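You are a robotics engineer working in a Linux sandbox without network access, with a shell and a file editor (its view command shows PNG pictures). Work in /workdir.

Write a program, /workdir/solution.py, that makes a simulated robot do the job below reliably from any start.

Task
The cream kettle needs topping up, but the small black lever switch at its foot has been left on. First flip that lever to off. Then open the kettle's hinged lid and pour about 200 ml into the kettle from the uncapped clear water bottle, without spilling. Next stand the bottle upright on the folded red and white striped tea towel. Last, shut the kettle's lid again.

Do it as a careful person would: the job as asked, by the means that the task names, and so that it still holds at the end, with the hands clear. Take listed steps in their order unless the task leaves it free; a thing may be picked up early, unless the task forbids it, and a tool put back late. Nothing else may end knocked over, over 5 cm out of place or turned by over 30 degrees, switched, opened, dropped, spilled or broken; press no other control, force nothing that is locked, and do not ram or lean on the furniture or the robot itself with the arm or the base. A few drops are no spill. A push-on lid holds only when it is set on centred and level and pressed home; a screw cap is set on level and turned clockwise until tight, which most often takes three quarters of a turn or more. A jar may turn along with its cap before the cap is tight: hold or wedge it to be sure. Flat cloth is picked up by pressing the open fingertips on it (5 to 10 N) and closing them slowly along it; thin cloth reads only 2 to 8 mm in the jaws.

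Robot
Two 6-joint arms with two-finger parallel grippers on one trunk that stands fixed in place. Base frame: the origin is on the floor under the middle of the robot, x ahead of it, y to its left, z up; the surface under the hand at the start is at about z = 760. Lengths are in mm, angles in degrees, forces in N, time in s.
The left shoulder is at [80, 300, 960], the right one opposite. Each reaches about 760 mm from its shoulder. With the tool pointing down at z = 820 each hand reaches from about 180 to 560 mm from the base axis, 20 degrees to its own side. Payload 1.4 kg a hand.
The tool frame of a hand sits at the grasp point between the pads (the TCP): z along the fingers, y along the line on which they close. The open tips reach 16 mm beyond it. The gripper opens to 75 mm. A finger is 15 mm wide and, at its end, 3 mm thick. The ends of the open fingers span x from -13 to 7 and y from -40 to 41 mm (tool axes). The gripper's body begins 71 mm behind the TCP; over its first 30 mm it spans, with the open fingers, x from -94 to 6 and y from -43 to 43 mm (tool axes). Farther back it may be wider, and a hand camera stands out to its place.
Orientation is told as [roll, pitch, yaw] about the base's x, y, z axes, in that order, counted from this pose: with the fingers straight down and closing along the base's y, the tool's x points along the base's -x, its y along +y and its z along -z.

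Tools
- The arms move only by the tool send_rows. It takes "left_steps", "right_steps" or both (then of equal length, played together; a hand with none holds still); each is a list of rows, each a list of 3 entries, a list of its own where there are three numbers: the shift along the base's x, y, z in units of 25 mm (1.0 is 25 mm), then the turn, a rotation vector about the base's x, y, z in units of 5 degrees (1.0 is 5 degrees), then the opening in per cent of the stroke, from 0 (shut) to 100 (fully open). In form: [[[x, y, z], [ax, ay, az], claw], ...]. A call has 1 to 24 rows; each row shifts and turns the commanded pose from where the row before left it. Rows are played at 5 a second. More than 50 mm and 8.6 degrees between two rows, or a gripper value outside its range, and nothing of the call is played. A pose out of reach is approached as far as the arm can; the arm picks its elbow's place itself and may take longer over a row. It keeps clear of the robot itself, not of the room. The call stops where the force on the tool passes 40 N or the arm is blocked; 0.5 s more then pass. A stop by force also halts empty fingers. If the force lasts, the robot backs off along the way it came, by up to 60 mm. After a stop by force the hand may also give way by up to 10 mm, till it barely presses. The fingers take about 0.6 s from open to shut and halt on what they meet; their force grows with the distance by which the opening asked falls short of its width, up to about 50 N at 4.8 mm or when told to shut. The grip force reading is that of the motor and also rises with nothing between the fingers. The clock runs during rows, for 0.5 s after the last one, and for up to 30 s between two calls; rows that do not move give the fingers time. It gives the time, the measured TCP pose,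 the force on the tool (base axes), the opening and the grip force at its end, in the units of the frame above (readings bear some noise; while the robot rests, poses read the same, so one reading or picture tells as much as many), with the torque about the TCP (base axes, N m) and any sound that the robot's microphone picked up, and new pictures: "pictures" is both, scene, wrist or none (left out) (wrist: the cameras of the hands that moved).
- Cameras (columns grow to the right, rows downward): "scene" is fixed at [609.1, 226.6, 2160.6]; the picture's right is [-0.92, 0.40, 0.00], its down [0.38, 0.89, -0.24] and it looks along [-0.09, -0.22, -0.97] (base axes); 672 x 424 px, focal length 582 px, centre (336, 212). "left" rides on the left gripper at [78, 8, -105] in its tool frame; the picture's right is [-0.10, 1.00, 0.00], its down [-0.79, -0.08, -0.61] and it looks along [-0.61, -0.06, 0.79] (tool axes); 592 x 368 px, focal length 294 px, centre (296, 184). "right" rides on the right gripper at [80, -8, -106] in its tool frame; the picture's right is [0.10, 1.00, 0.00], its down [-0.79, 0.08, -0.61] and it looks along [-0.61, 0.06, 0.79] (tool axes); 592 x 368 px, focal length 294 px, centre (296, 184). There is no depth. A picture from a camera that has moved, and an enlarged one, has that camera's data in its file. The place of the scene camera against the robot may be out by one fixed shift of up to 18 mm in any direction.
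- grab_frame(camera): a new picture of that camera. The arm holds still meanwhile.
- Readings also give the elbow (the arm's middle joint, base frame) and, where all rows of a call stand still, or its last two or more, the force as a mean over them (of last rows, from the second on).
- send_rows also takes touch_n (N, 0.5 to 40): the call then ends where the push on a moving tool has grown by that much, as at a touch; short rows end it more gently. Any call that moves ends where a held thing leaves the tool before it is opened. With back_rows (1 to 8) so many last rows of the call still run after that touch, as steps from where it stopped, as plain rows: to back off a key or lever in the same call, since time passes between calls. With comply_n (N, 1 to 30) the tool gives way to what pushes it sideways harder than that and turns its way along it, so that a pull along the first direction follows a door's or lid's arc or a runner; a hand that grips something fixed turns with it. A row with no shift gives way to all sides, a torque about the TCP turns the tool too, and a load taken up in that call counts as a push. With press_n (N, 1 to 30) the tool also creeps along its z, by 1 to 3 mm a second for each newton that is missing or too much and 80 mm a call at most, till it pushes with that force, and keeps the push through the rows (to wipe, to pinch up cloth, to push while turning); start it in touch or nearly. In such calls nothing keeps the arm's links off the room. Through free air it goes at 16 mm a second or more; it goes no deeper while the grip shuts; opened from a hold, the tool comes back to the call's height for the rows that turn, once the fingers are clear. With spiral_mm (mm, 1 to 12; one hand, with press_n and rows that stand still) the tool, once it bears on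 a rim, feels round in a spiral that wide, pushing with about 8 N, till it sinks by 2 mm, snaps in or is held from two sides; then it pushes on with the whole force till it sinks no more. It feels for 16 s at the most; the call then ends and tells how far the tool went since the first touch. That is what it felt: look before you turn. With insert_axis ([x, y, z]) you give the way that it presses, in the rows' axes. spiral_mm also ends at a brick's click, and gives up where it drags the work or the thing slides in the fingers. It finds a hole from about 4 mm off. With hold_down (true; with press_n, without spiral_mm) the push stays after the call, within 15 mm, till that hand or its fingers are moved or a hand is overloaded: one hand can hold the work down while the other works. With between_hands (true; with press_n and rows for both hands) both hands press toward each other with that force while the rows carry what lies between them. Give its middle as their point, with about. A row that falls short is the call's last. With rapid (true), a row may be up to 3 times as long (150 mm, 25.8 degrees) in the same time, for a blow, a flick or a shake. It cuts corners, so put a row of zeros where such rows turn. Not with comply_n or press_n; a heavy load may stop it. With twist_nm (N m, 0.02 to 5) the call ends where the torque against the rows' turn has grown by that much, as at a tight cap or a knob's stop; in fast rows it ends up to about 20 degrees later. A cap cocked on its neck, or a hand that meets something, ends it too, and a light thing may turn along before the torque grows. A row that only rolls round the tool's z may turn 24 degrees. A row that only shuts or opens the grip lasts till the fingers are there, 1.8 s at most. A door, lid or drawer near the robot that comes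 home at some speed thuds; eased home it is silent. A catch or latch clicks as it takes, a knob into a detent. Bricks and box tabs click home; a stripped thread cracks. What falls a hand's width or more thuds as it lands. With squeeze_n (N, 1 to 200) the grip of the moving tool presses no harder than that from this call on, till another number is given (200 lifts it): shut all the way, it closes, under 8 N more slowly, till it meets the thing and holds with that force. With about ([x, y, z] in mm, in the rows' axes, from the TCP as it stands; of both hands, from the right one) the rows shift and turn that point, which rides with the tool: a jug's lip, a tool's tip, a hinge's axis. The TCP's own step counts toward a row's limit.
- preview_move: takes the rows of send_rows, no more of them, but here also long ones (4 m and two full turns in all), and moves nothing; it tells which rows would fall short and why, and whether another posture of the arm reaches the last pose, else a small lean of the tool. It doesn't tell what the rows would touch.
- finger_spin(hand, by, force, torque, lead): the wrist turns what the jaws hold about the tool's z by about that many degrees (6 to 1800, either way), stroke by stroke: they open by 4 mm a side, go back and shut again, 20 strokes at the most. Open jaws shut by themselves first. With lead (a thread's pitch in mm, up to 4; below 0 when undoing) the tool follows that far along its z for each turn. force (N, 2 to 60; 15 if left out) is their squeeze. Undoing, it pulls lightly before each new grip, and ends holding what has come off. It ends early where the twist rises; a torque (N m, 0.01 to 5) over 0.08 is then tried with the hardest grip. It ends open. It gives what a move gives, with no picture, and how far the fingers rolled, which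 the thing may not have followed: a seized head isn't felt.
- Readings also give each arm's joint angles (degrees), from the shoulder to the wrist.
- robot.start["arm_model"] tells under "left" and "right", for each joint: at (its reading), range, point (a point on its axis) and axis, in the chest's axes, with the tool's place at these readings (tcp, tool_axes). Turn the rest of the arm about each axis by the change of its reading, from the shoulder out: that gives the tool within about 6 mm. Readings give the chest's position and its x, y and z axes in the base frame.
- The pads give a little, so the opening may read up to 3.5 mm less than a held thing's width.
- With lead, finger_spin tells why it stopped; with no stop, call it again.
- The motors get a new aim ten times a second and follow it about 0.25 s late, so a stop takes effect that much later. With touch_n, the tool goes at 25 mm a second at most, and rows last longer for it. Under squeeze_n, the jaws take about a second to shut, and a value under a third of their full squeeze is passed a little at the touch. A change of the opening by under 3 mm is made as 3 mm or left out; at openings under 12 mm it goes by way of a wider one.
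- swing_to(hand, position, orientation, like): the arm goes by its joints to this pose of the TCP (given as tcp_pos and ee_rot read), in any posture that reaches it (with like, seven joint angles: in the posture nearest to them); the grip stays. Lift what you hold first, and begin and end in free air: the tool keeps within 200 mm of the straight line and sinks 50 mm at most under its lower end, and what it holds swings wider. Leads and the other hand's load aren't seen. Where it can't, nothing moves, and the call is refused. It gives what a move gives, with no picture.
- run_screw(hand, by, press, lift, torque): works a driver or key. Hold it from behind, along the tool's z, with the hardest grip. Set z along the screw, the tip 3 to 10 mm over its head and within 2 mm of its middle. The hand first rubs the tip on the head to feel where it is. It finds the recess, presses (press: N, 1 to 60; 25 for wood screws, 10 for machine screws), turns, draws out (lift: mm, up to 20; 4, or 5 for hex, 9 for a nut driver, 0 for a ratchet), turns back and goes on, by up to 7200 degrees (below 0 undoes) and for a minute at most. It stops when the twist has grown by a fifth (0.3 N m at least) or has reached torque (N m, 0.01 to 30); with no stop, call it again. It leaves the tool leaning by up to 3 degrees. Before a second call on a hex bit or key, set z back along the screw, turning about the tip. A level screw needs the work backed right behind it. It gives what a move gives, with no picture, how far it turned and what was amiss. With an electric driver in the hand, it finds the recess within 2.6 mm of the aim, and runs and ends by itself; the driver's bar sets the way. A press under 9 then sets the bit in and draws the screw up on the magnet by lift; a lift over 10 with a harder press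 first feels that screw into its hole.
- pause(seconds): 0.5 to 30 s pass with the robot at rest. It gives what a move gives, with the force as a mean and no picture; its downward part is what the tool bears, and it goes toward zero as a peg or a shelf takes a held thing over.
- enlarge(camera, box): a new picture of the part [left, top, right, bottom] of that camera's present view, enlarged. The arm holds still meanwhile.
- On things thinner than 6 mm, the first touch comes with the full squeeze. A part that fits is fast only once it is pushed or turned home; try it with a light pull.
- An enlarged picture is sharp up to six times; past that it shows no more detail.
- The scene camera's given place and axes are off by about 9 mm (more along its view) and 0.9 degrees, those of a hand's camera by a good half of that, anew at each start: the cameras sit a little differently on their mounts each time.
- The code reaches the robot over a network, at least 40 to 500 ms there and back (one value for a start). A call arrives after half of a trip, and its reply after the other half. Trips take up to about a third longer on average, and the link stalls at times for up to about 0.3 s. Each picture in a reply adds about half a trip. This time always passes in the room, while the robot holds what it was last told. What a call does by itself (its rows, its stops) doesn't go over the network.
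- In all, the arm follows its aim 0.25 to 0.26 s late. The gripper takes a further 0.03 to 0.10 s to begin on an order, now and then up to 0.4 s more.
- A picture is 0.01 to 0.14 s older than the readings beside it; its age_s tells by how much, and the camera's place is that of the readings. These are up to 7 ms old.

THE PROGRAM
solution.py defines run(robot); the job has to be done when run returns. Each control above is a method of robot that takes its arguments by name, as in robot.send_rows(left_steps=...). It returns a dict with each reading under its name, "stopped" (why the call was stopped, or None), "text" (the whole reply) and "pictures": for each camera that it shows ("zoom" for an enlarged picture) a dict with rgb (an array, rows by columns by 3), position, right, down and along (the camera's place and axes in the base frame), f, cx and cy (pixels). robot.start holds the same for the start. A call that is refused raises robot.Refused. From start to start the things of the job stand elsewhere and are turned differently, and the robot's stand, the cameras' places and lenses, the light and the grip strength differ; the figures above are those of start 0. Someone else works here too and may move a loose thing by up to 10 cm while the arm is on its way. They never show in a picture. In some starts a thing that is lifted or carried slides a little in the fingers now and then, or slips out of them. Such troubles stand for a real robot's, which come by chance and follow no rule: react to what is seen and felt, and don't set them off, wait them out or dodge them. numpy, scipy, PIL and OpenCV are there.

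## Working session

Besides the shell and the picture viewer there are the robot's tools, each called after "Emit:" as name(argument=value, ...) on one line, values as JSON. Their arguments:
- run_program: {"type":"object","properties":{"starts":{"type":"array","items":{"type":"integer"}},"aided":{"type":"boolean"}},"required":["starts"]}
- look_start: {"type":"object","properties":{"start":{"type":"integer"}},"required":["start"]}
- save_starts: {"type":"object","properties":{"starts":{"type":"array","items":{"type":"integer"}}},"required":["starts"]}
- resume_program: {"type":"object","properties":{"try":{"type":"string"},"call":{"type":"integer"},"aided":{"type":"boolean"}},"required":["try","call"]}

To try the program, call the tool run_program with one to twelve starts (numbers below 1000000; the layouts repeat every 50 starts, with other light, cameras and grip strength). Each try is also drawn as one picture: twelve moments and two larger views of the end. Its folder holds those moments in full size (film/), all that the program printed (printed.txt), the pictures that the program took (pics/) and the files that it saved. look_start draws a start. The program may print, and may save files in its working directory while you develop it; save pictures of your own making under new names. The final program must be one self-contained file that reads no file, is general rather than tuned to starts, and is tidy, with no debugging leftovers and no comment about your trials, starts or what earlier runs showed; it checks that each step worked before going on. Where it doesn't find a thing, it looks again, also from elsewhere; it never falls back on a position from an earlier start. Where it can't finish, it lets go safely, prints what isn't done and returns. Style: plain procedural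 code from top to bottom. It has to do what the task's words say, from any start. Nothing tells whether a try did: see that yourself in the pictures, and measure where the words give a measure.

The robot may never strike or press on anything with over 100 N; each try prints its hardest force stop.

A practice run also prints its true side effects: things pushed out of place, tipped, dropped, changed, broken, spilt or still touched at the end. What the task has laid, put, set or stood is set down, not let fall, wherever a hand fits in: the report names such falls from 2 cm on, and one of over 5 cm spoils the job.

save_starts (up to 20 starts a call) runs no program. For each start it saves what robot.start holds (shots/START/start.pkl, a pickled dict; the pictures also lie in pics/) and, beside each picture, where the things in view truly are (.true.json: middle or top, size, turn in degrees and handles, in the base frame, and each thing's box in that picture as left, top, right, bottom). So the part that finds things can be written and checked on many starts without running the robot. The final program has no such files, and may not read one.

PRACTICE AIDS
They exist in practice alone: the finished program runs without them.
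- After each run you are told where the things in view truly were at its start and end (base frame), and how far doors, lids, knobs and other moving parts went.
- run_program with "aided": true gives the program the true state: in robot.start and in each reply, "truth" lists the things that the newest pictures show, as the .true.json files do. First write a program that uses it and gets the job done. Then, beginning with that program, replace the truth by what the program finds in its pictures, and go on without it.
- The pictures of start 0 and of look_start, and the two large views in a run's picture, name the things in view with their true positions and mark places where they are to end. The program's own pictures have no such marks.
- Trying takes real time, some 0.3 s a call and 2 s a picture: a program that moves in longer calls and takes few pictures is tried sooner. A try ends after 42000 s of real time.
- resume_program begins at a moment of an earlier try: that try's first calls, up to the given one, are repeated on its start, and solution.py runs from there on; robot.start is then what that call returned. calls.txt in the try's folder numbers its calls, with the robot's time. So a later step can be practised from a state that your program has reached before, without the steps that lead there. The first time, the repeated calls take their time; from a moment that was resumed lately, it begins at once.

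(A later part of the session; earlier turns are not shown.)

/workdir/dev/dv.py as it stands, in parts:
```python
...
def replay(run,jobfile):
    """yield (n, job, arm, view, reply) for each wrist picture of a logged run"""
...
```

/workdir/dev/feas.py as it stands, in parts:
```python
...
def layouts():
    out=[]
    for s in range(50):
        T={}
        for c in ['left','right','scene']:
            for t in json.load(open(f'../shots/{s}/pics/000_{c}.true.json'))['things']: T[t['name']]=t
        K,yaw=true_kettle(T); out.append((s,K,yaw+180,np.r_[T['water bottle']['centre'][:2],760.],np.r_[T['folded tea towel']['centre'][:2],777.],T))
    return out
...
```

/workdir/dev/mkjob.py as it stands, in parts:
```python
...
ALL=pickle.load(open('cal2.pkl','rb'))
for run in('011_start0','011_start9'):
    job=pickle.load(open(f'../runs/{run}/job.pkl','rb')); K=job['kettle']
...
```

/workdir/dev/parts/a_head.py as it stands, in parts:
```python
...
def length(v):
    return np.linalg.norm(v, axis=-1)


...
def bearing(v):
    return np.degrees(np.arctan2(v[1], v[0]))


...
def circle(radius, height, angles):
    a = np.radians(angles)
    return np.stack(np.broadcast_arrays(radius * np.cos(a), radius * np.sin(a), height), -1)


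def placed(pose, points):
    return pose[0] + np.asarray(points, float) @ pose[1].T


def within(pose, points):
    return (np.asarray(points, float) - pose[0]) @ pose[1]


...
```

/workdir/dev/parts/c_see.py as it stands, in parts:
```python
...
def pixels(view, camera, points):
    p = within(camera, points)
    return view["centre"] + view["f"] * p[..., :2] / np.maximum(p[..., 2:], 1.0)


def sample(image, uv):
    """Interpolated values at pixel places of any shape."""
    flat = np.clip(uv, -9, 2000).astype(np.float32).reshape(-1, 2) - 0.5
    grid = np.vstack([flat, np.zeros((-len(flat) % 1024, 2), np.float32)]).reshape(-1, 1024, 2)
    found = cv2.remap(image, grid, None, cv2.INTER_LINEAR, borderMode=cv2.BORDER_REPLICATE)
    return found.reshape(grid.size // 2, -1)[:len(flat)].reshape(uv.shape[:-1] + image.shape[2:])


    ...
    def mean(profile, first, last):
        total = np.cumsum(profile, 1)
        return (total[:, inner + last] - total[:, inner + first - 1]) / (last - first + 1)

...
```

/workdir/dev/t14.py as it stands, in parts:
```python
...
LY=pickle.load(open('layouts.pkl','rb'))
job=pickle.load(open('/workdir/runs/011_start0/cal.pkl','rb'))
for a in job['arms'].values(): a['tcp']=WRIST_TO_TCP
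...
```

```bash
cd /workdir/dev
cat > parts/c_things.py <<'E'


# ---------------------------------------------------------------- finding the bottle and the towel

def bottle_marks(eye, blur):
    """Pairs of points on and beside the neck ring, the label's stripes and its sides, and their kinds."""
    around = bearing(eye) + np.linspace(-1, 1, 9) * 62
    half = np.degrees(np.arccos(min(32 / length(eye[:2]), 1)))
    sides = bearing(eye) + np.array([-half, half])
    pairs = []

    def add(kind, on, beside):
        pairs.append(np.c_[on.reshape(-1, 3), beside.reshape(-1, 3), np.full(on.size // 3, kind)])

    add(0, circle(16, RING, around), circle(16, RING + 2 + 2 * blur, around))
    add(0, circle(16.5 - blur, RING, np.repeat(sides, 3)), circle(17 + 2 * blur, RING, np.repeat(sides, 3)))
    add(1, circle(32, 57.5 + min(blur, 2.4), around), circle(32, 57.5 - 1.5 * blur, around))
    add(1, circle(32 - blur, 60, np.repeat(sides, 3)), circle(32 + blur, 60, np.repeat(sides, 3)))
    add(2, circle(32, 110.7, around), circle(32, 109.7 - 1.5 * blur, around))
    heights = np.linspace(66, 104, 6)[:, None]
    add(3, circle(32 - blur, heights, sides), circle(32 + blur, heights, sides))
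    table = np.vstack(pairs)
    return table[:, :3], table[:, 3:6], table[:, 6]


def bottle_evidence(view, places, turns, blur):
    """How well each of the four kinds of marks shows, for many poses of the bottle; and how much is in sight."""
    on, beside, kinds = bottle_marks(within((places[0], turns[0]), view["camera"][0]), blur)
    maps = np.dstack([np.clip((view["yellow"] - 0.25) / 0.5, 0, 1), np.clip(-view["yellow"] / 0.6, 0, 1),
                      view["light"], view["free"]])
    a, b = (sample(maps, pixels(view, view["camera"], places[:, None] + points @ turns.transpose(0, 2, 1)))
            for points in (on, beside))
    step = np.choose(kinds.astype(int), [a[..., 0] - b[..., 0], a[..., 1] - b[..., 1], a[..., 1] - b[..., 1],
                                         np.minimum(abs(a[..., 2] - b[..., 2]) * 4, 1)])
    free = a[..., 3] * b[..., 3]
    return [np.stack([x[:, kinds == kind].mean(1) for kind in range(4)], 1) for x in (step * free, free)]


def fit_bottle(view, guess, spread):
    """The bottle's pose near a guess and how well its marks show; spread is for shift and turn in its frame."""
    draw = np.random.default_rng(0)
    pixel = length(guess[0] + 120 * UP - view["camera"][0]) / view["f"]
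    middle, width = np.zeros(6), np.ones(6)
    for count, blur in ((3000, 3), (800, 2.5), (400, 2), (300, 1.7), (300, 1.5), (300, 1.5), (300, 1.5)):
        x = middle + width * np.vstack([np.zeros(6), draw.normal(size=(count, 6))])
        turns = guess[1] @ Rotation.from_rotvec(np.radians(x[:, 3:] * spread[3:])).as_matrix()
        places = placed(guess, x[:, :3] * spread[:3] + 90 * UP) - 90 * turns[:, :, 2]
        shown, free = bottle_evidence(view, places, turns, blur * pixel)
        order = np.argsort(0.02 * (x ** 2).sum(1) - shown @ [1, 1, 0.6, 0.4])[:16]
        middle, width = x[order[0]], np.maximum(1.2 * x[order].std(0), 0.4 * width)
    best = order[0]
    return (places[best], turns[best]), shown[best] / np.maximum(free[best], 0.5)


def ray_to_level(view, uv, height):
    eye, axes = view["camera"]
    ray = axes @ np.r_[(uv - view["centre"]) / view["f"], 1]
    return eye + ray * (height - eye[2]) / ray[2]


def spot_bottle(view):
    """The foot of a standing bottle that shows its yellow neck ring and its label, or None."""
    gold = ((view["yellow"] > 0.45) & (view["red"] > -0.05) & (view["free"] > 0)).astype(np.uint8)
    best = 0.0, None
    for left, top, wide, high, _ in cv2.connectedComponentsWithStats(cv2.dilate(gold, np.ones((3, 3))))[2][1:]:
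        neck = ray_to_level(view, np.array([left + wide / 2, top + high / 2]), TABLE + RING)
        size = max(wide, high) * within(view["camera"], neck)[2] / view["f"]
        if 18 < size < 55 and 60 < neck[0] < 850 and abs(neck[1]) < 750:
            pose, shown = fit_bottle(view, (neck - RING * UP, np.eye(3)), np.array([10, 10, 3, 0.5, 0.5, 0]))
            if shown[0] > 0.25 and shown[1] > 0.15 and shown.sum() > best[0]:
                best = shown.sum(), np.r_[pose[0][:2], TABLE]
    return best[1]


def spot_towel(view):
    """The middle of the top of the red and white towel, or None unless it shows whole."""
    cell, corner = 3.0, np.array([60, -600])
    x, y = np.meshgrid(np.arange(230), np.arange(420))
    grid = np.dstack([corner + cell * np.dstack([x, y]), np.full(x.shape, TABLE + TOWEL_TOP)])
    uv = pixels(view, view["camera"], grid)
    red = (sample(view["red"], uv) > 0.65) & (sample(view["yellow"], uv) < 0.3) & (sample(view["free"], uv) > 0.5)
    red = cv2.morphologyEx(red.astype(np.uint8), cv2.MORPH_OPEN, np.ones((2, 2)), anchor=(0, 0))
    count, labels = cv2.connectedComponents(cv2.dilate(red, np.ones((13, 13))))
    for label in range(1, count):
        cells = np.argwhere((labels == label) & (red > 0))[:, ::-1].astype(np.float32)
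        middle, sides, _ = cv2.minAreaRect(cells)
        if 125 < cell * min(sides) and cell * max(sides) < 195 and len(cells) > 0.2 * sides[0] * sides[1]:
            return np.r_[corner + cell * np.array(middle), TABLE + TOWEL_TOP]
    return None


RING = 199.0
TOWEL_TOP = 17.0
E
cat > t15.py <<'E'
from dv import *
for run,jf in (('011_start0','cal.pkl'),('011_start9','cal.pkl')):
    t=time.time(); out=[]; ims=[]
    for n,job,arm,v,r in replay(run,jf):
        T={x['name']:x for x in r.get('truth',[])}
        b=spot_bottle(v); w=spot_towel(v)
        tb=np.array(job['truth']['water bottle']['centre']); tw=np.array(job['truth']['folded tea towel']['centre'])
        sh=fit_bottle(v,(np.r_[tb[:2],760.],np.eye(3)),np.array([10,10,3,.5,.5,0]))[1]
        vis=[int(sample(v['free'],pixels(v,v['camera'],np.array([p])))[0]>.5) for p in (np.r_[tb[:2],959],np.r_[tb[:2],820],tw)]
        if any(vis) or b is not None or w is not None: out.append(f"{n}{arm['hand'][0]} {vis} B {None if b is None else (b-tb)[:2].round().astype(int)} {(sh*10).round().astype(int)} T {None if w is None else (w-tw)[:2].round().astype(int)}")
    for i in range(0,len(out),3): print(' | '.join(o.ljust(52) for o in out[i:i+3]))
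    print(time.time()-t)
E
python3 t15.py
```

```text
21l [1, 1, 0] B None [3 0 0 4] T None                | 25l [0, 0, 1] B None [0 0 0 0] T None                | 40l [0, 0, 1] B None [0 0 0 0] T None               
42l [0, 0, 1] B None [9 0 0 0] T [-10  11]           | 44l [0, 0, 1] B None [0 0 0 0] T None                | 50l [0, 0, 1] B None [0 0 0 0] T [-2 10]            
56l [0, 0, 1] B None [0 0 0 0] T None                | 64l [1, 0, 0] B None [7 0 0 0] T None                | 68l [1, 0, 0] B None [9 0 0 0] T None               
70l [0, 0, 1] B None [0 0 0 0] T [-12   7]           | 95r [1, 1, 0] B None [6 1 1 7] T None                | 99r [0, 1, 0] B None [5 2 2 7] T None               
101r [1, 0, 0] B None [9 0 2 9] T None               | 103r [1, 0, 0] B None [6 0 0 0] T None               | 119r [1, 0, 0] B None [9 0 2 7] T None              
131r [0, 1, 0] B None [0 5 1 8] T None               | 136r [0, 0, 1] B None [0 0 0 0] T None              
5.619260549545288
7l [0, 0, 1] B None [0 0 0 0] T [-8  8]              | 9l [0, 0, 1] B None [0 0 0 0] T [-8 12]              | 15l [0, 1, 0] B None [4 0 0 9] T None               
17l [1, 0, 1] B None [9 0 0 0] T [-13  11]           | 21l [1, 0, 1] B None [6 1 5 8] T None                | 29l [0, 1, 0] B None [0 1 0 1] T None               
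37l [0, 0, 1] B None [0 0 0 0] T None                | 45l [0, 0, 1] B None [0 0 0 0] T None                | 49l [1, 1, 1] B None [0 0 0 8] T [-3 13]            
54l [0, 0, 1] B None [0 0 0 0] T None                | 59l [0, 0, 1] B None [0 0 0 0] T None                | 61l [0, 0, 1] B None [0 0 0 0] T None               
66l [1, 1, 0] B None [1 0 0 8] T None                | 70l [0, 0, 1] B None [2 0 0 3] T None                | 78l [0, 0, 1] B None [ 0  0  0 10] T None           
94r [0, 0, 1] B None [0 0 0 0] T None                | 101r [1, 1, 0] B [ 2 10] [8 2 1 5] T None            | 105r [1, 1, 0] B None [8 2 1 5] T None              
107r [1, 1, 0] B [4 9] [9 2 1 5] T None              | 120r [0, 1, 0] B None [0 2 0 8] T None               | 125r [0, 0, 1] B None [0 0 0 0] T None              
131r [1, 1, 1] B [ 1 -1] [9 3 1 8] T None            | 133r [0, 0, 1] B None [0 1 0 0] T None               | 136r [0, 0, 1] B None [0 0 0 0] T None              
139r [0, 0, 1] B None [0 0 0 0] T None               | 143r [0, 0, 1] B None [0 2 0 0] T [ 1 -8]            | 147r [1, 1, 0] B None [7 3 2 8] T None              
5.559966802597046
```

```bash
cd /workdir; ls; ls dev dev/parts; wc -l dev/parts/*.py; cat dev/parts/a_head.py
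```

```text
dev
pics
runs
shots
solution.py
start0
dev:
__pycache__
all.pkl
cal2.pkl
dv.py
efit.py
efit2.py
feas.py
kfit.py
kin.py
kmodel.py
kv.pkl
layouts.pkl
lib.py
mkjob.py
ov.py
ov0.png
ov1.png
ov2.png
ov3.png
ov4.png
parts
s.png
sheet.py
t.py
t10.py
t11.py
t12.py
t13.py
t14.py
t15.py
t2.py
t3.py
t4.py
t5.py
t6.py
t7.py
t8.py
t9.py
vis.py

dev/parts:
a_head.py
b_move.py
c_see.py
c_things.py
d_room.py
e_lever.py
g_carry.py
  243 dev/parts/a_head.py
   87 dev/parts/b_move.py
  294 dev/parts/c_see.py
   93 dev/parts/c_things.py
  182 dev/parts/d_room.py
   40 dev/parts/e_lever.py
  106 dev/parts/g_carry.py
 1045 total
"""Switch the kettle off, top it up from the bottle, stand the bottle on the towel, shut the lid.

Lengths are in mm and angles in degrees. Everything is found with the two hand cameras.
"""
import itertools

import cv2
import numpy as np
from scipy.optimize import least_squares
from scipy.spatial.transform import Rotation

TABLE = 760.0
UP = np.array([0.0, 0.0, 1.0])

# The arms
SIDES = {"left": 1.0, "right": -1.0}
LOWEST = np.array([-148.0, -88, 2, -88, -88, -118])
HIGHEST = np.array([148.0, 118, 175, 88, 88, 118])
FRICTION_LAG = np.array([0.18, 0.43, 0.42, 0.34, 0.26, 0.29])
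STIFFNESS = np.radians([80.0, 80, 80, 12, 12, 12])
BACKLASH = np.array([0.12, 0.06, 0.02, 0.02, 0.02, 0.0])
WRIST_TO_TCP = np.array([44.0, 0, 166.3])
TOOL_DOWN = np.diag([-1.0, 1, -1])
TOOL_AHEAD = np.array([[0.0, 0, 1], [0, 1, 0], [-1, 0, 0]])
STROKE = 75.0

# The kettle, from the middle of its foot, with x toward the spout
RIM = 212.0
HINGE = np.array([-62.0, 0, 214])
KNOB = np.array([11.0, 0, 236.7])
LID_OPEN = 82.0
LEVER_BEARING = 120.0
LEVER_PIVOT = np.array([73.0, 0, 38])
LEVER_ON = 14.0


class Unfinished(Exception):
    """The job cannot go on."""


# ---------------------------------------------------------------- geometry

def rx(angle):
    c, s = np.cos(np.radians(angle)), np.sin(np.radians(angle))
    return np.array([[1, 0, 0], [0, c, -s], [0, s, c]])


def ry(angle):
    c, s = np.cos(np.radians(angle)), np.sin(np.radians(angle))
    return np.array([[c, 0, s], [0, 1, 0], [-s, 0, c]])


def rz(angle):
    c, s = np.cos(np.radians(angle)), np.sin(np.radians(angle))
    return np.array([[c, -s, 0], [s, c, 0], [0, 0, 1]])


def turn_by(vector):
    return Rotation.from_rotvec(np.radians(vector)).as_matrix()


def turn_of(matrix):
    return np.degrees(Rotation.from_matrix(matrix).as_rotvec())


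def length(v):
    return np.linalg.norm(v, axis=-1)


def unit(v):
    return v / (length(v)[..., None] + 1e-9)


def bearing(v):
    return np.degrees(np.arctan2(v[1], v[0]))


def wrapped(angle):
    return (angle + 180) % 360 - 180


def pointing(heading, pitch, roll=0.0):
    """Tool axes with the fingers along a heading, pitched below the level."""
    return rz(heading) @ ry(pitch) @ TOOL_AHEAD @ rz(roll)


def circle(radius, height, angles):
    a = np.radians(angles)
    return np.stack(np.broadcast_arrays(radius * np.cos(a), radius * np.sin(a), height), -1)


def placed(pose, points):
    return pose[0] + np.asarray(points, float) @ pose[1].T


def within(pose, points):
    return (np.asarray(points, float) - pose[0]) @ pose[1]


def chained(outer, inner):
    return placed(outer, inner[0]), outer[1] @ inner[1]


def inverted(pose):
    return -pose[0] @ pose[1], pose[1].T


def shifted(pose, by):
    return pose[0] + by, pose[1]


def backed(pose, distance):
    return pose[0] - distance * pose[1][:, 2], pose[1]


def between(start, end, count):
    turn = turn_of(end[1] @ start[1].T)
    return [(start[0] + t * (end[0] - start[0]), turn_by(t * turn) @ start[1])
            for t in np.linspace(0, 1, count + 1)[1:]]


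# ---------------------------------------------------------------- arm model

def links(arm, q, hand=None):
    """The tool's pose, and the places of shoulder, elbow and the two wrist joints.

    hand is the way from the wrist to the TCP; without it, the way that was measured is taken.
    """
    swing = rz(q[0])
    shoulder = arm["root"] + 20 * swing[:, 0]
    elbow = shoulder + swing @ ry(q[1]) @ [0, 0, 264.0]
    wrist = elbow + swing @ ry(q[1] + q[2] - 90) @ [245, 0, 60.0]
    bent = swing @ ry(q[1] + q[2] + q[3] - 90)
    palm = wrist + 74 * bent[:, 0]
    axes = bent @ rz(q[4]) @ TOOL_AHEAD @ rz(q[5])
    return (palm + axes @ (arm["tcp"] if hand is None else hand), axes), (shoulder, elbow, wrist, palm)


def forward(arm, q, hand=None):
    return links(arm, q, hand)[0]


def inverse(arm, pose, hand=None):
    """Joint angles for a tool pose; None where it is out of reach."""
    palm = pose[0] - pose[1] @ (arm["tcp"] if hand is None else hand) - arm["root"]
    swing = bearing(palm)
    axes = rz(-swing) @ pose[1]
    sideways = np.degrees(np.arcsin(np.clip(axes[1, 2], -1, 1)))
    pitch = bearing([axes[0, 2], -axes[2, 2]])
    roll = bearing((pointing(0, pitch) @ rx(-sideways)).T @ axes[:, 0])
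    out = np.hypot(palm[0], palm[1]) - 20 - 74 * np.cos(np.radians(pitch))
    up = palm[2] + 74 * np.sin(np.radians(pitch))
    forearm = np.hypot(245, 60)
    cosine = (out ** 2 + up ** 2 - 264 ** 2 - forearm ** 2) / (2 * 264 * forearm)
    if abs(cosine) > 1:
        return None
    bend = np.arccos(cosine)
    lean = bearing([up, out]) - bearing([264 + forearm * cosine, forearm * np.sin(bend)])
    elbow = np.degrees(bend) + bearing([245, 60])
    return np.array([swing, lean, elbow, pitch + 90 - lean - elbow, sideways, roll])


def leeway(q):
    """Degrees to the nearest joint limit or to the stretched elbow."""
    if q is None:
        return -99.0
    return min((q - LOWEST).min(), (HIGHEST - q).min(), (q[2] - 22) / 2)


def joint_axes(arm, q):
    (_, axes), (_, elbow, wrist, palm) = links(arm, q)
    across = rz(q[0])[:, 1]
    lines = np.array([UP, across, across, across, np.cross(unit(palm - wrist), across), axes[:, 2]])
    return lines, np.array([arm["root"], arm["root"] + 20 * rz(q[0])[:, 0], elbow, wrist, palm, palm])


def weight_torques(arm, q):
    """Torque in N m that the arm's own weight and its load put on each joint."""
    (tcp, axes), (shoulder, elbow, wrist, palm) = links(arm, q)
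    lines, pivots = joint_axes(arm, q)
    masses = np.array([1.3, 1.0, 0.45, 0.4, 0.75, arm["load"]])
    places = np.array([(shoulder + elbow) / 2, (elbow + wrist) / 2, palm, palm + 20 * axes[:, 2],
                       palm + axes @ [15, 0, 80], tcp])
    carried = np.array([1, 2, 3, 4, 5, 5]) >= np.arange(6)[:, None]
    moments = (carried * masses) @ places - (carried @ masses)[:, None] * pivots
    return (np.cross(moments, -9.81e-3 * UP) * lines).sum(1)


def give_under(arm, q, force, point):
    """How far the joints must be commanded beyond q for the hand to push with a force at a point."""
    lines, pivots = joint_axes(arm, q)
    return (np.cross((point - pivots) / 1000, force) * lines).sum(1) / STIFFNESS


def give_to_load(arm, q):
    return give_under(arm, q, 9.81 * arm["load"] * UP, forward(arm, q)[0])


def misreading(arm, q):
    """How far the joints truly lie from their readings."""
    return arm["offsets"] + arm["flex"] * weight_torques(arm, q)


def joints_now(arm):
    return arm["read"] + misreading(arm, arm["read"]) + arm["slack"]


def tool_now(arm):
    return forward(arm, joints_now(arm))


def read_pose(reply, hand):
    axes = Rotation.from_euler("xyz", reply[hand + "_ee_rot"], degrees=True).as_matrix()
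    return np.array(reply[hand + "_tcp_pos"], float), axes @ TOOL_DOWN


def camera_axes(picture):
    u, _, v = np.linalg.svd(np.array([picture["right"], picture["down"], picture["along"]]).T)
    return u @ v


def new_arm(robot, hand):
    tool = read_pose(robot.start, hand)
    picture = robot.start["pictures"][hand]
    arm = dict(hand=hand, side=SIDES[hand], root=np.array([60, 300 * SIDES[hand], 960.0]),
               tcp=WRIST_TO_TCP, aim=tool, sag=np.zeros(6), way=np.zeros(6), extra=np.zeros(6), opening=STROKE, load=0.0, hold=None,
               offsets=np.zeros(6), flex=np.zeros(6), slack=np.zeros(6), skew=np.zeros(3), views=[],
               mount=chained(inverted(tool), (np.array(picture["position"]), camera_axes(picture))),
               brightest=picture["rgb"].max(2), tint=None)
    take_readings(arm, robot.start)
    return arm


def take_readings(arm, reply):
    hand = arm["hand"]
    read = inverse(arm, read_pose(reply, hand), WRIST_TO_TCP)
    moved = read - arm.get("read", read)
    arm["slack"] = np.clip(arm["slack"] - moved * (abs(moved) > 0.1), -BACKLASH, BACKLASH)
    arm["read"] = read
    arm["gap"] = reply[hand + "_finger_gap"]
    arm["force"] = np.array(reply[hand + "_ft_force"])
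    arm["torque"] = np.array(reply[hand + "_wrist_torque"])
```

```bash
cd /workdir; cat dev/parts/b_move.py; cat dev/parts/c_see.py
```

```text
# ---------------------------------------------------------------- moving

def send(job, arm, poses, **options):
    """Play commanded poses as rows. Returns why the call was stopped, or None."""
    rows, last = [], arm["aim"]
    for pose in poses:
        rows.append([((pose[0] - last[0]) / 25).tolist(), (turn_of(pose[1] @ last[1].T) / 5).tolist(),
                     100 * arm["opening"] / STROKE])
        last = pose
    reply = job["robot"].send_rows(**{arm["hand"] + "_steps": rows}, **options)
    for each in job["arms"].values():
        take_readings(each, reply)
    job["reply"] = reply
    arm["aim"] = read_pose(reply, arm["hand"]) if reply["stopped"] else last
    if "out of reach" in reply["text"] and not reply["stopped"]:
        arm["aim"] = forward(arm, arm["read"] + arm["sag"] + give_to_load(arm, arm["read"]), WRIST_TO_TCP)
        return "out of reach"
    return reply["stopped"]


def follow(job, arm, path, speed=40.0, push=None, **options):
    """Move through true joint angles, easing in and out, with the commands ahead of the friction.

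    speed is the longest row in mm. push is the force to end with where the hand is in touch with
    something; such a move learns nothing about the joints' sag. Returns why the move was stopped, or None.
    """
    wanted = np.array([arm["read"]] + [q - misreading(arm, q) - arm["slack"] for q in path])
    ways, way = [arm["way"]], arm["way"]
    for step in np.diff(wanted, axis=0):
        way = np.clip(way + step / 0.2, -1, 1)
        ways.append(way)
    commands = wanted + arm["sag"] + FRICTION_LAG * np.array(ways)
    commands[1:] += [give_to_load(arm, q) for q in path]
    extra = np.zeros(6) if push is None else give_under(arm, path[-1], push, forward(arm, path[-1])[0])
    commands += np.linspace(arm["extra"], extra, len(commands))
    commands[0] = inverse(arm, arm["aim"], WRIST_TO_TCP)
    fine = np.array([a + t * (b - a) for a, b in zip(commands, commands[1:]) for t in (0, .25, .5, .75)]
                    + [commands[-1]])
    poses = [forward(arm, q) for q in fine]
    steps = [max(length(b[0] - a[0]), 5.8 * length(turn_of(b[1] @ a[1].T))) + 1e-6
             for a, b in zip(poses, poses[1:])]
    run = np.r_[0, np.cumsum(steps)]
    calls = int(np.ceil(1.5 * run[-1] / speed / 23))
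    count = int(np.ceil(1.5 * run[-1] / speed / calls)) + 1
    t = np.arange(1, count + 1) / count
    for call in range(calls):
        marks = run[-1] * (call + t * t * (3 - 2 * t)) / calls
        rows = np.array([np.interp(marks, run, column) for column in fine.T]).T
        stopped = send(job, arm, [forward(arm, q, WRIST_TO_TCP) for q in rows], **options)
        if stopped:
            arm.update(sag=np.zeros(6), way=np.zeros(6), extra=np.zeros(6))
            return stopped
    arm["way"], arm["extra"] = way, extra
    if push is None:
        arm["sag"] = np.clip(arm["sag"] + 0.7 * (wanted[-1] - arm["read"]), -8, 8)
    return None


def solved(arm, poses):
    path = [inverse(arm, pose) for pose in poses]
    if min(map(leeway, path)) < -3:
        raise Unfinished("the %s arm cannot reach far enough" % arm["hand"])
    return path


def glide(job, arm, pose, speed=15.0, **options):
    """Move the tool in a straight line."""
    now = tool_now(arm)
    count = 1 + int(max(length(pose[0] - now[0]) / 15, length(turn_of(pose[1] @ now[1].T)) / 5))
    return follow(job, arm, solved(arm, between(now, pose, count)), speed, **options)


def settle(job, arm, pose, tolerance=1.5):
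    """Correct until the tool rests at the pose. Returns the distance that is left."""
    for attempt in range(6):
        now = tool_now(arm)
        miss = max(length(pose[0] - now[0]), 2 * length(turn_of(pose[1] @ now[1].T)))
        if miss < tolerance or attempt == 5 or glide(job, arm, pose, 6):
            break
    return miss


def set_fingers(job, arm, opening, **options):
    arm["opening"] = opening
    send(job, arm, [arm["aim"]] * 4, **options)


# ---------------------------------------------------------------- pictures

def camera_at(arm, tool):
    return chained(tool, (arm["mount"][0], arm["mount"][1] @ turn_by(arm["skew"])))


def pixels(view, camera, points):
    p = within(camera, points)
    return view["centre"] + view["f"] * p[..., :2] / np.maximum(p[..., 2:], 1.0)


def sample(image, uv):
    """Interpolated values at pixel places of any shape."""
    flat = np.clip(uv, -9, 2000).astype(np.float32).reshape(-1, 2) - 0.5
    grid = np.vstack([flat, np.zeros((-len(flat) % 1024, 2), np.float32)]).reshape(-1, 1024, 2)
    found = cv2.remap(image, grid, None, cv2.INTER_LINEAR, borderMode=cv2.BORDER_REPLICATE)
    return found.reshape(grid.size // 2, -1)[:len(flat)].reshape(uv.shape[:-1] + image.shape[2:])


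def soft(x):
    return (1 / (1 + np.exp(-np.clip(x, -30, 30)))).astype(np.float32)


def finger_outline(side, gap):
    shape = np.array([(6, 0, 16), (-7, 0, 16), (-21, 0, 2), (-50, 0, -30), (-70, 0, -58), (6, 30, -66),
                      (6, 19, -36), (6, 9.5, -14), (6, 6.3, -1), (6, 3.2, 15)])
    return (shape + [0, gap / 2, 0]) * [1, side, 1]


def free_of_hand(arm, view):
    """1 where the picture shows the room, 0 on the hand itself and along the picture's border."""
    wide = arm["gap"] / 2 + 30
    body = [(6, -wide, -59), (6, wide, -59), (-94, wide + 30, -100), (-94, -wide - 30, -100)]
    mask = np.ones(view["rgb"].shape[:2], np.uint8)
    for part in (finger_outline(1, arm["gap"]), finger_outline(-1, arm["gap"]), body):
        corners = np.round(pixels(view, arm["mount"], part)).astype(np.int32)
        cv2.fillConvexPoly(mask, cv2.convexHull(corners), 0)
    free = (cv2.distanceTransform(mask, cv2.DIST_L2, 3) > view["f"] / 50).astype(np.float32)
    free[:2] = free[-2:] = free[:, :2] = free[:, -2:] = 0
    return free


def new_view(arm, picture):
    """A picture with the joint readings that go with it and its maps of dark and cream."""
    rgb = picture["rgb"].astype(np.float32)
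    view = dict(rgb=rgb, f=picture["f"], centre=np.array([picture["cx"], picture["cy"]], float),
                read=arm["read"] + arm["slack"], camera=camera_at(arm, tool_now(arm)))
    view["free"] = free_of_hand(arm, view)
    smooth = np.log(cv2.GaussianBlur(rgb, (0, 0), 1.0) + 8)
    light = cv2.GaussianBlur(rgb.mean(2), (0, 0), 0.6)
    bright = np.percentile(light, 85)
    tones = smooth[..., :2] - smooth[..., 1:]
    if arm["tint"] is None:
        arm["tint"] = np.median(tones[light > bright], axis=0)
    view["red"], view["yellow"] = np.moveaxis(tones - arm["tint"], 2, 0)
    view["light"] = light / bright
    view["dark"] = soft((0.42 - view["light"]) / 0.04)
    view["cream"] = (soft((view["yellow"] - 0.05) / 0.012) * soft((0.17 - view["yellow"]) / 0.015)
                     * (1 - view["dark"]))
    return view


def look(job, arm):
    picture = job["robot"].grab_frame(camera=arm["hand"])["pictures"][arm["hand"]]
    if arm["gap"] > STROKE - 1:
        arm["brightest"] = np.maximum(arm["brightest"], picture["rgb"].max(2))
    arm["lens"] = dict(f=picture["f"], centre=np.array([picture["cx"], picture["cy"]], float))
    return new_view(arm, picture)


def look_closely(job, arm, point, radius):
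    """An enlarged picture of the ball about a point."""
    camera = camera_at(arm, tool_now(arm))
    size = 2 * arm["lens"]["centre"]
    half = arm["lens"]["f"] * radius / within(camera, point)[2]
    half = np.clip(half, size[1] / 12, size[1] / 2) * size / size[1]
    middle = np.clip(pixels(arm["lens"], camera, point), half, size - half)
    box = [int(x) for x in np.r_[middle - half, middle + half]]
    return new_view(arm, job["robot"].enlarge(camera=arm["hand"], box=box)["pictures"]["zoom"])


def measure_mount(arm):
    """Place the camera on the hand by where it sees the open fingertips."""
    lens, tips, seen = arm["lens"], [], []
    for side in (-1, 1):
        tips.append([6, side * (STROKE / 2 + 2), 16])
        expected = pixels(lens, arm["mount"], tips[-1])
        outline = pixels(lens, arm["mount"], finger_outline(side, STROKE)) - expected + [14, 9]
        pattern = np.full((36 * 8, 28 * 8), 255, np.uint8)
        cv2.fillPoly(pattern, [np.round(outline * 8 - 0.5).astype(np.int32)], 0)
        pattern = cv2.resize(pattern, (28, 36), interpolation=cv2.INTER_AREA).astype(np.float32)
        left, top = np.round(expected - [54, 41]).astype(int)
        window = arm["brightest"][top:top + 100, left:left + 108].astype(np.float32)
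        window = np.minimum(window, np.float32(2.6 * np.percentile(window, 8) + 10))
        match = cv2.matchTemplate(window, cv2.GaussianBlur(pattern, (0, 0), 0.7), cv2.TM_CCOEFF_NORMED)
        row, column = np.add(np.unravel_index(match[1:-1, 1:-1].argmax(), match[1:-1, 1:-1].shape), 1)
        if match[row, column] < 0.8:
            return
        peak = [0.5 * (a - c) / min(a - 2 * b + c, -1e-6)
                for a, b, c in (match[row, column - 1:column + 2], match[row - 1:row + 2, column])]
        seen.append(np.add([left + column + 14, top + row + 9], peak))
    axes = arm["mount"][1]
    place = least_squares(lambda p: (pixels(lens, (p, axes), tips) - seen).ravel(), arm["mount"][0]).x
    arm["mount"] = place, axes


def pose_seeing(arm, eye, target, roll=0.0):
    """The tool pose with the camera at eye and the target in the clear part of its picture."""
    sight = target - eye
    axes = pointing(bearing(sight), bearing([length(sight[:2]), -sight[2]]), roll) @ ry(27)
    return eye - axes @ arm["mount"][0], axes


# ---------------------------------------------------------------- finding the kettle

def kettle_radius(height):
    return 78.6 - 0.1053 * (height - 32.4)


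def kettle_outline(eye):
    """Edge points seen from eye, their tangents, the way out of the cream or the base, their kinds.

    Kinds: 0 cream to dark, 1 cream to anything, 2 dark to anything.
    """
    parts = []

    def add(radius, height, angles, upright, outward, kind, facing, wanted=True):
        points = circle(radius, height, angles)
        out = unit(points * [1, 1, 0])
        around, rising = np.cross(UP, out), UP - 0.1053 * out
        normal = outward * (around if upright else UP)
        if upright and kind == 1:
            normal = out
        shown = wanted & (((out + 0.1 * UP) * unit(eye - points)).sum(1) > facing)
        parts.append(np.c_[points, rising if upright else around, normal + 0 * points,
                           np.full(len(points), kind)][shown])

    a = np.arange(0, 360, 4.0)
    off_handle, off_lever = abs(a - 180), abs(a - LEVER_BEARING)
    add(78.6, 32.4, a, False, -1, 0, 0.25, (off_handle > 25) & (off_lever > 9))
    add(60.1, 208, a, False, 1, 1, 0.25, (off_handle > 25) & (off_handle < 125))
    add(89.5, 0.5, a, False, -1, 2, 0.2, (off_handle > 25) & (off_lever > 22))
    z = np.arange(42, 186, 6.0)
    half = np.degrees(np.arccos(np.clip(kettle_radius(eye[2]) / length(eye[:2]), -1, 1)))
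    for angle in (bearing(eye) - half, bearing(eye) + half):
        add(kettle_radius(z), z, angle, True, 1, 1, -1, abs(angle % 360 - 180) > 22)
    z = np.arange(56, 150, 7.0)
    add(kettle_radius(z), z, 67.9 + (z - 100) / 1000, True, 1, 0, 0.35)
    add(kettle_radius(z), z, 87.9 - (z - 100) / 1000, True, -1, 0, 0.35)
    add(kettle_radius(49.8), 49.8, np.linspace(72, 84, 4), False, 1, 0, 0.35)
    add(kettle_radius(159.9), 159.9, np.linspace(72, 84, 4), False, -1, 0, 0.35)
    table = np.vstack(parts)
    return table[:, :3], table[:, 3:6], table[:, 6:9], table[:, 9]


def kettle_edges(view, camera, reach):
    """Match the outline to edges within reach pixels; camera is in the kettle's frame."""
    points, tangents, outward, kinds = kettle_outline(camera[0])
    uv = pixels(view, camera, points)
    along = unit(pixels(view, camera, points + tangents) - uv)
    across = np.c_[-along[:, 1], along[:, 0]]
    across *= np.sign(((pixels(view, camera, points + outward) - uv) * across).sum(1))[:, None]
    steps = np.arange(-reach - 6, reach + 6.1, 0.5)
    grid = (uv[:, None, None] + steps[:, None, None] * across[:, None, None]
            + np.array([[-1.2], [0], [1.2]]) * along[:, None, None])
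    cream, dark, colour = (sample(view[name], grid).mean(2) for name in ("cream", "dark", "rgb"))
    inner = np.arange(12, len(steps) - 12)

    def mean(profile, first, last):
        total = np.cumsum(profile, 1)
        return (total[:, inner + last] - total[:, inner + first - 1]) / (last - first + 1)

    cream_ends = mean(cream, -8, -1) - mean(cream, 1, 8)
    dark_begins = mean(dark, 1, 4) - mean(dark, -8, -1) + 0.3
    score = np.choose(kinds.astype(int)[:, None],
                      [np.minimum(cream_ends, dark_begins), cream_ends, mean(dark, -8, -1) - mean(dark, 1, 8)])
    best = np.argmax(score - 0.25 * (steps[inner] / reach) ** 2, 1)[:, None]
    rows = np.arange(len(points))[:, None]
    strip = colour[rows, inner[best] + np.arange(-8, 9)]
    slope = length(strip[:, 2:] - strip[:, :-2])
    near = np.argmax((slope * np.exp(-np.arange(-7, 8) ** 2 / 32))[:, 2:-2], 1)[:, None] + np.arange(5)
    weight = np.maximum(slope[rows, near] - 0.5 * slope[rows, near].max(1, keepdims=True), 1e-9)
    offset = steps[inner[best]][:, 0] + 0.5 * np.average(near - 7, axis=1, weights=weight)
    hits = uv + offset[:, None] * across
    good = (score[rows, best][:, 0] > 0.4) & (sample(view["free"], hits) > 0.5)
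    return (points[good], hits[good], across[good]), (sample(view["free"], uv) > 0.5).sum()


def edge_errors(view, camera, edges):
    points, hits, across = edges
    return ((pixels(view, camera, points) - hits) * across).sum(1)


def robust(errors, scale):
    return np.sign(errors) * np.sqrt(np.log1p((errors / scale) ** 2))


def fit_kettle(view, guess, tilt, height):
    """The kettle's pose that fits the picture, or None; tilt and height say how free those are."""
    def pose(x):
        return guess[0] + x[:3], turn_by(x[3:]) @ guess[1]

    def camera(x):
        return chained(inverted(pose(x)), view["camera"])

    def residuals(x):
        return np.r_[robust(edge_errors(view, camera(x), edges), max(0.5, reach / 5)),
                     x / [30, 30, height, tilt, tilt, 4]]

    x = np.zeros(6)
    for reach in (20, 12, 8, 4, 3):
        edges, shown = kettle_edges(view, camera(x), reach)
        if len(edges[0]) < 20:
            return None
        x = least_squares(residuals, x, max_nfev=15).x
    close = abs(edge_errors(view, camera(x), edges)) < 1
    view["edges"] = tuple(part[close] for part in edges)
    view["share"] = close.sum() / max(shown, 1)
    return pose(x) if close.sum() >= 40 and view["share"] > 0.6 else None


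def search_kettle(view, tilt):
    """The best place and heading for a cream cone on a black base anywhere on the table."""
    marks = np.array([(kettle_radius(z), a, z, 0) for z in (42, 80, 120, 160, 198)
                      for a in (-62, -35, -12, 12, 35, 62)]
                     + [(r, a, z, 1) for r, z in ((89, 12), (80, 27)) for a in range(-60, 61, 24)]
                     + [(35, -80, 220, 1), (35, 80, 220, 1), (45, 0, 218, 1), (0, 0, 223, 1)]
                     + [(kettle_radius(z) + 13, a, z, 2) for z in (55, 90, 125, 160) for a in (-85, 85)])
    maps = cv2.GaussianBlur(np.dstack([view["cream"], view["dark"], view["free"]]), (0, 0), 1.5)
    eye = view["camera"][0]

    def best_of(feet, rolls):
        angles = marks[:, 1] + bearing((eye - feet).T)[:, None]
        points = feet[:, None] + circle(marks[:, 0], marks[:, 2], angles)
        found = []
        for roll in rolls:
            cream, dark, free = np.moveaxis(sample(maps, pixels(view, (eye, view["camera"][1] @ rz(roll)),
                                                                points)), 2, 0)
            score = sum((value * free)[:, marks[:, 3] == kind].mean(1) for kind, value in
                        enumerate([cream - 0.4, 0.8 * (dark - 0.4), 0.6 * (0.3 - cream)]))
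            found.append((score.max(), roll, feet[score.argmax()]))
        return max(found, key=lambda entry: entry[0])

    def lattice(*axes):
        return np.stack(np.meshgrid(*axes), -1).reshape(-1, 3).astype(float)

    heights = TABLE + 8 * tilt * np.array([-1, -0.5, 0, 0.5, 1])
    _, roll, foot = best_of(lattice(np.arange(280, 900, 16), np.arange(-650, 651, 16), heights), (-tilt, 0, tilt))
    near = np.arange(-18, 19, 6)
    _, roll, foot = best_of(foot + lattice(near, near, near), roll + tilt * np.array([-0.5, 0, 0.5]))
    camera = eye, view["camera"][1] @ rz(roll)

    z = np.arange(58, 156, 12.0)
    marks = np.array([(kettle_radius(h), a, h, 1) for h in z for a in (72, 79, 86)]
                     + [(kettle_radius(h) + 3, 180, h, 1) for h in (50, 55, 60, 190, 195, 200)]
                     + [(80, LEVER_BEARING, 36, 1), (84, LEVER_BEARING, 38, 1)]
                     + [(kettle_radius(h), a, h, -1.3) for h in z for a in (61, 97)])
    headings = np.arange(0, 360, 3.0)
    points = circle(marks[:, 0], marks[:, 2], marks[:, 1] + headings[:, None])
    facing = np.clip(4 * ((unit(points * [1, 1, 0]) + 0.1 * UP) * unit(eye - foot - points)).sum(2) - 0.8, 0, 1)
    uv = pixels(view, camera, foot + points)
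    score = (1 - sample(view["cream"], uv) - 0.2 * (marks[:, 3] > 0)) * sample(view["free"], uv) * facing
    pose = foot, rz(headings[(score @ marks[:, 3]).argmax()])
    return chained(view["camera"], chained(inverted(camera), pose))


def upright(pose):
    return pose[0], rz(bearing(pose[1][:, 0]))


def calibrate(job):
    """Fit the joints' misreadings and the kettle's place to all pictures of it; gives their errors."""
    arms = [arm for arm in job["arms"].values() if arm["views"]]
    foot, heading = job["kettle"][0], bearing(job["kettle"][1][:, 0])
    spread = np.r_[1.2, 2, 2, 2.5, 2.5, 4, 1e-3, 0.08, 0.1, 0.3, 0.3, 0.3, 0.4, 0.4, 0.4, 1.5, 1, 2.5]

    def errors(x):
        job["kettle"] = np.array([x[0], x[1], TABLE + x[2]]), rz(x[3])
        found = []
        for arm, own in zip(arms, x[4:].reshape(len(arms), -1) * spread):
            arm.update(offsets=own[:6], flex=own[6:12], skew=own[12:15], tcp=WRIST_TO_TCP + own[15:])
            for view in arm["views"]:
                view["camera"] = camera_at(arm, forward(arm, view["read"] + own[:6] + own[6:12] * view["weight"]))
                found.append(edge_errors(view, chained(inverted(job["kettle"]), view["camera"]), view["edges"]))
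        return found

    for arm in arms:
        for view in arm["views"]:
            view["weight"] = weight_torques(arm, view["read"])
    start = np.r_[foot[:2], 0, heading, np.zeros(len(spread) * len(arms))]
    x = least_squares(lambda x: np.r_[np.concatenate(errors(x)) / 3, x[2] / 1.5, x[4:]], start, x_scale="jac").x
    return [np.sqrt(np.mean(e ** 2)) for e in errors(x)]
```

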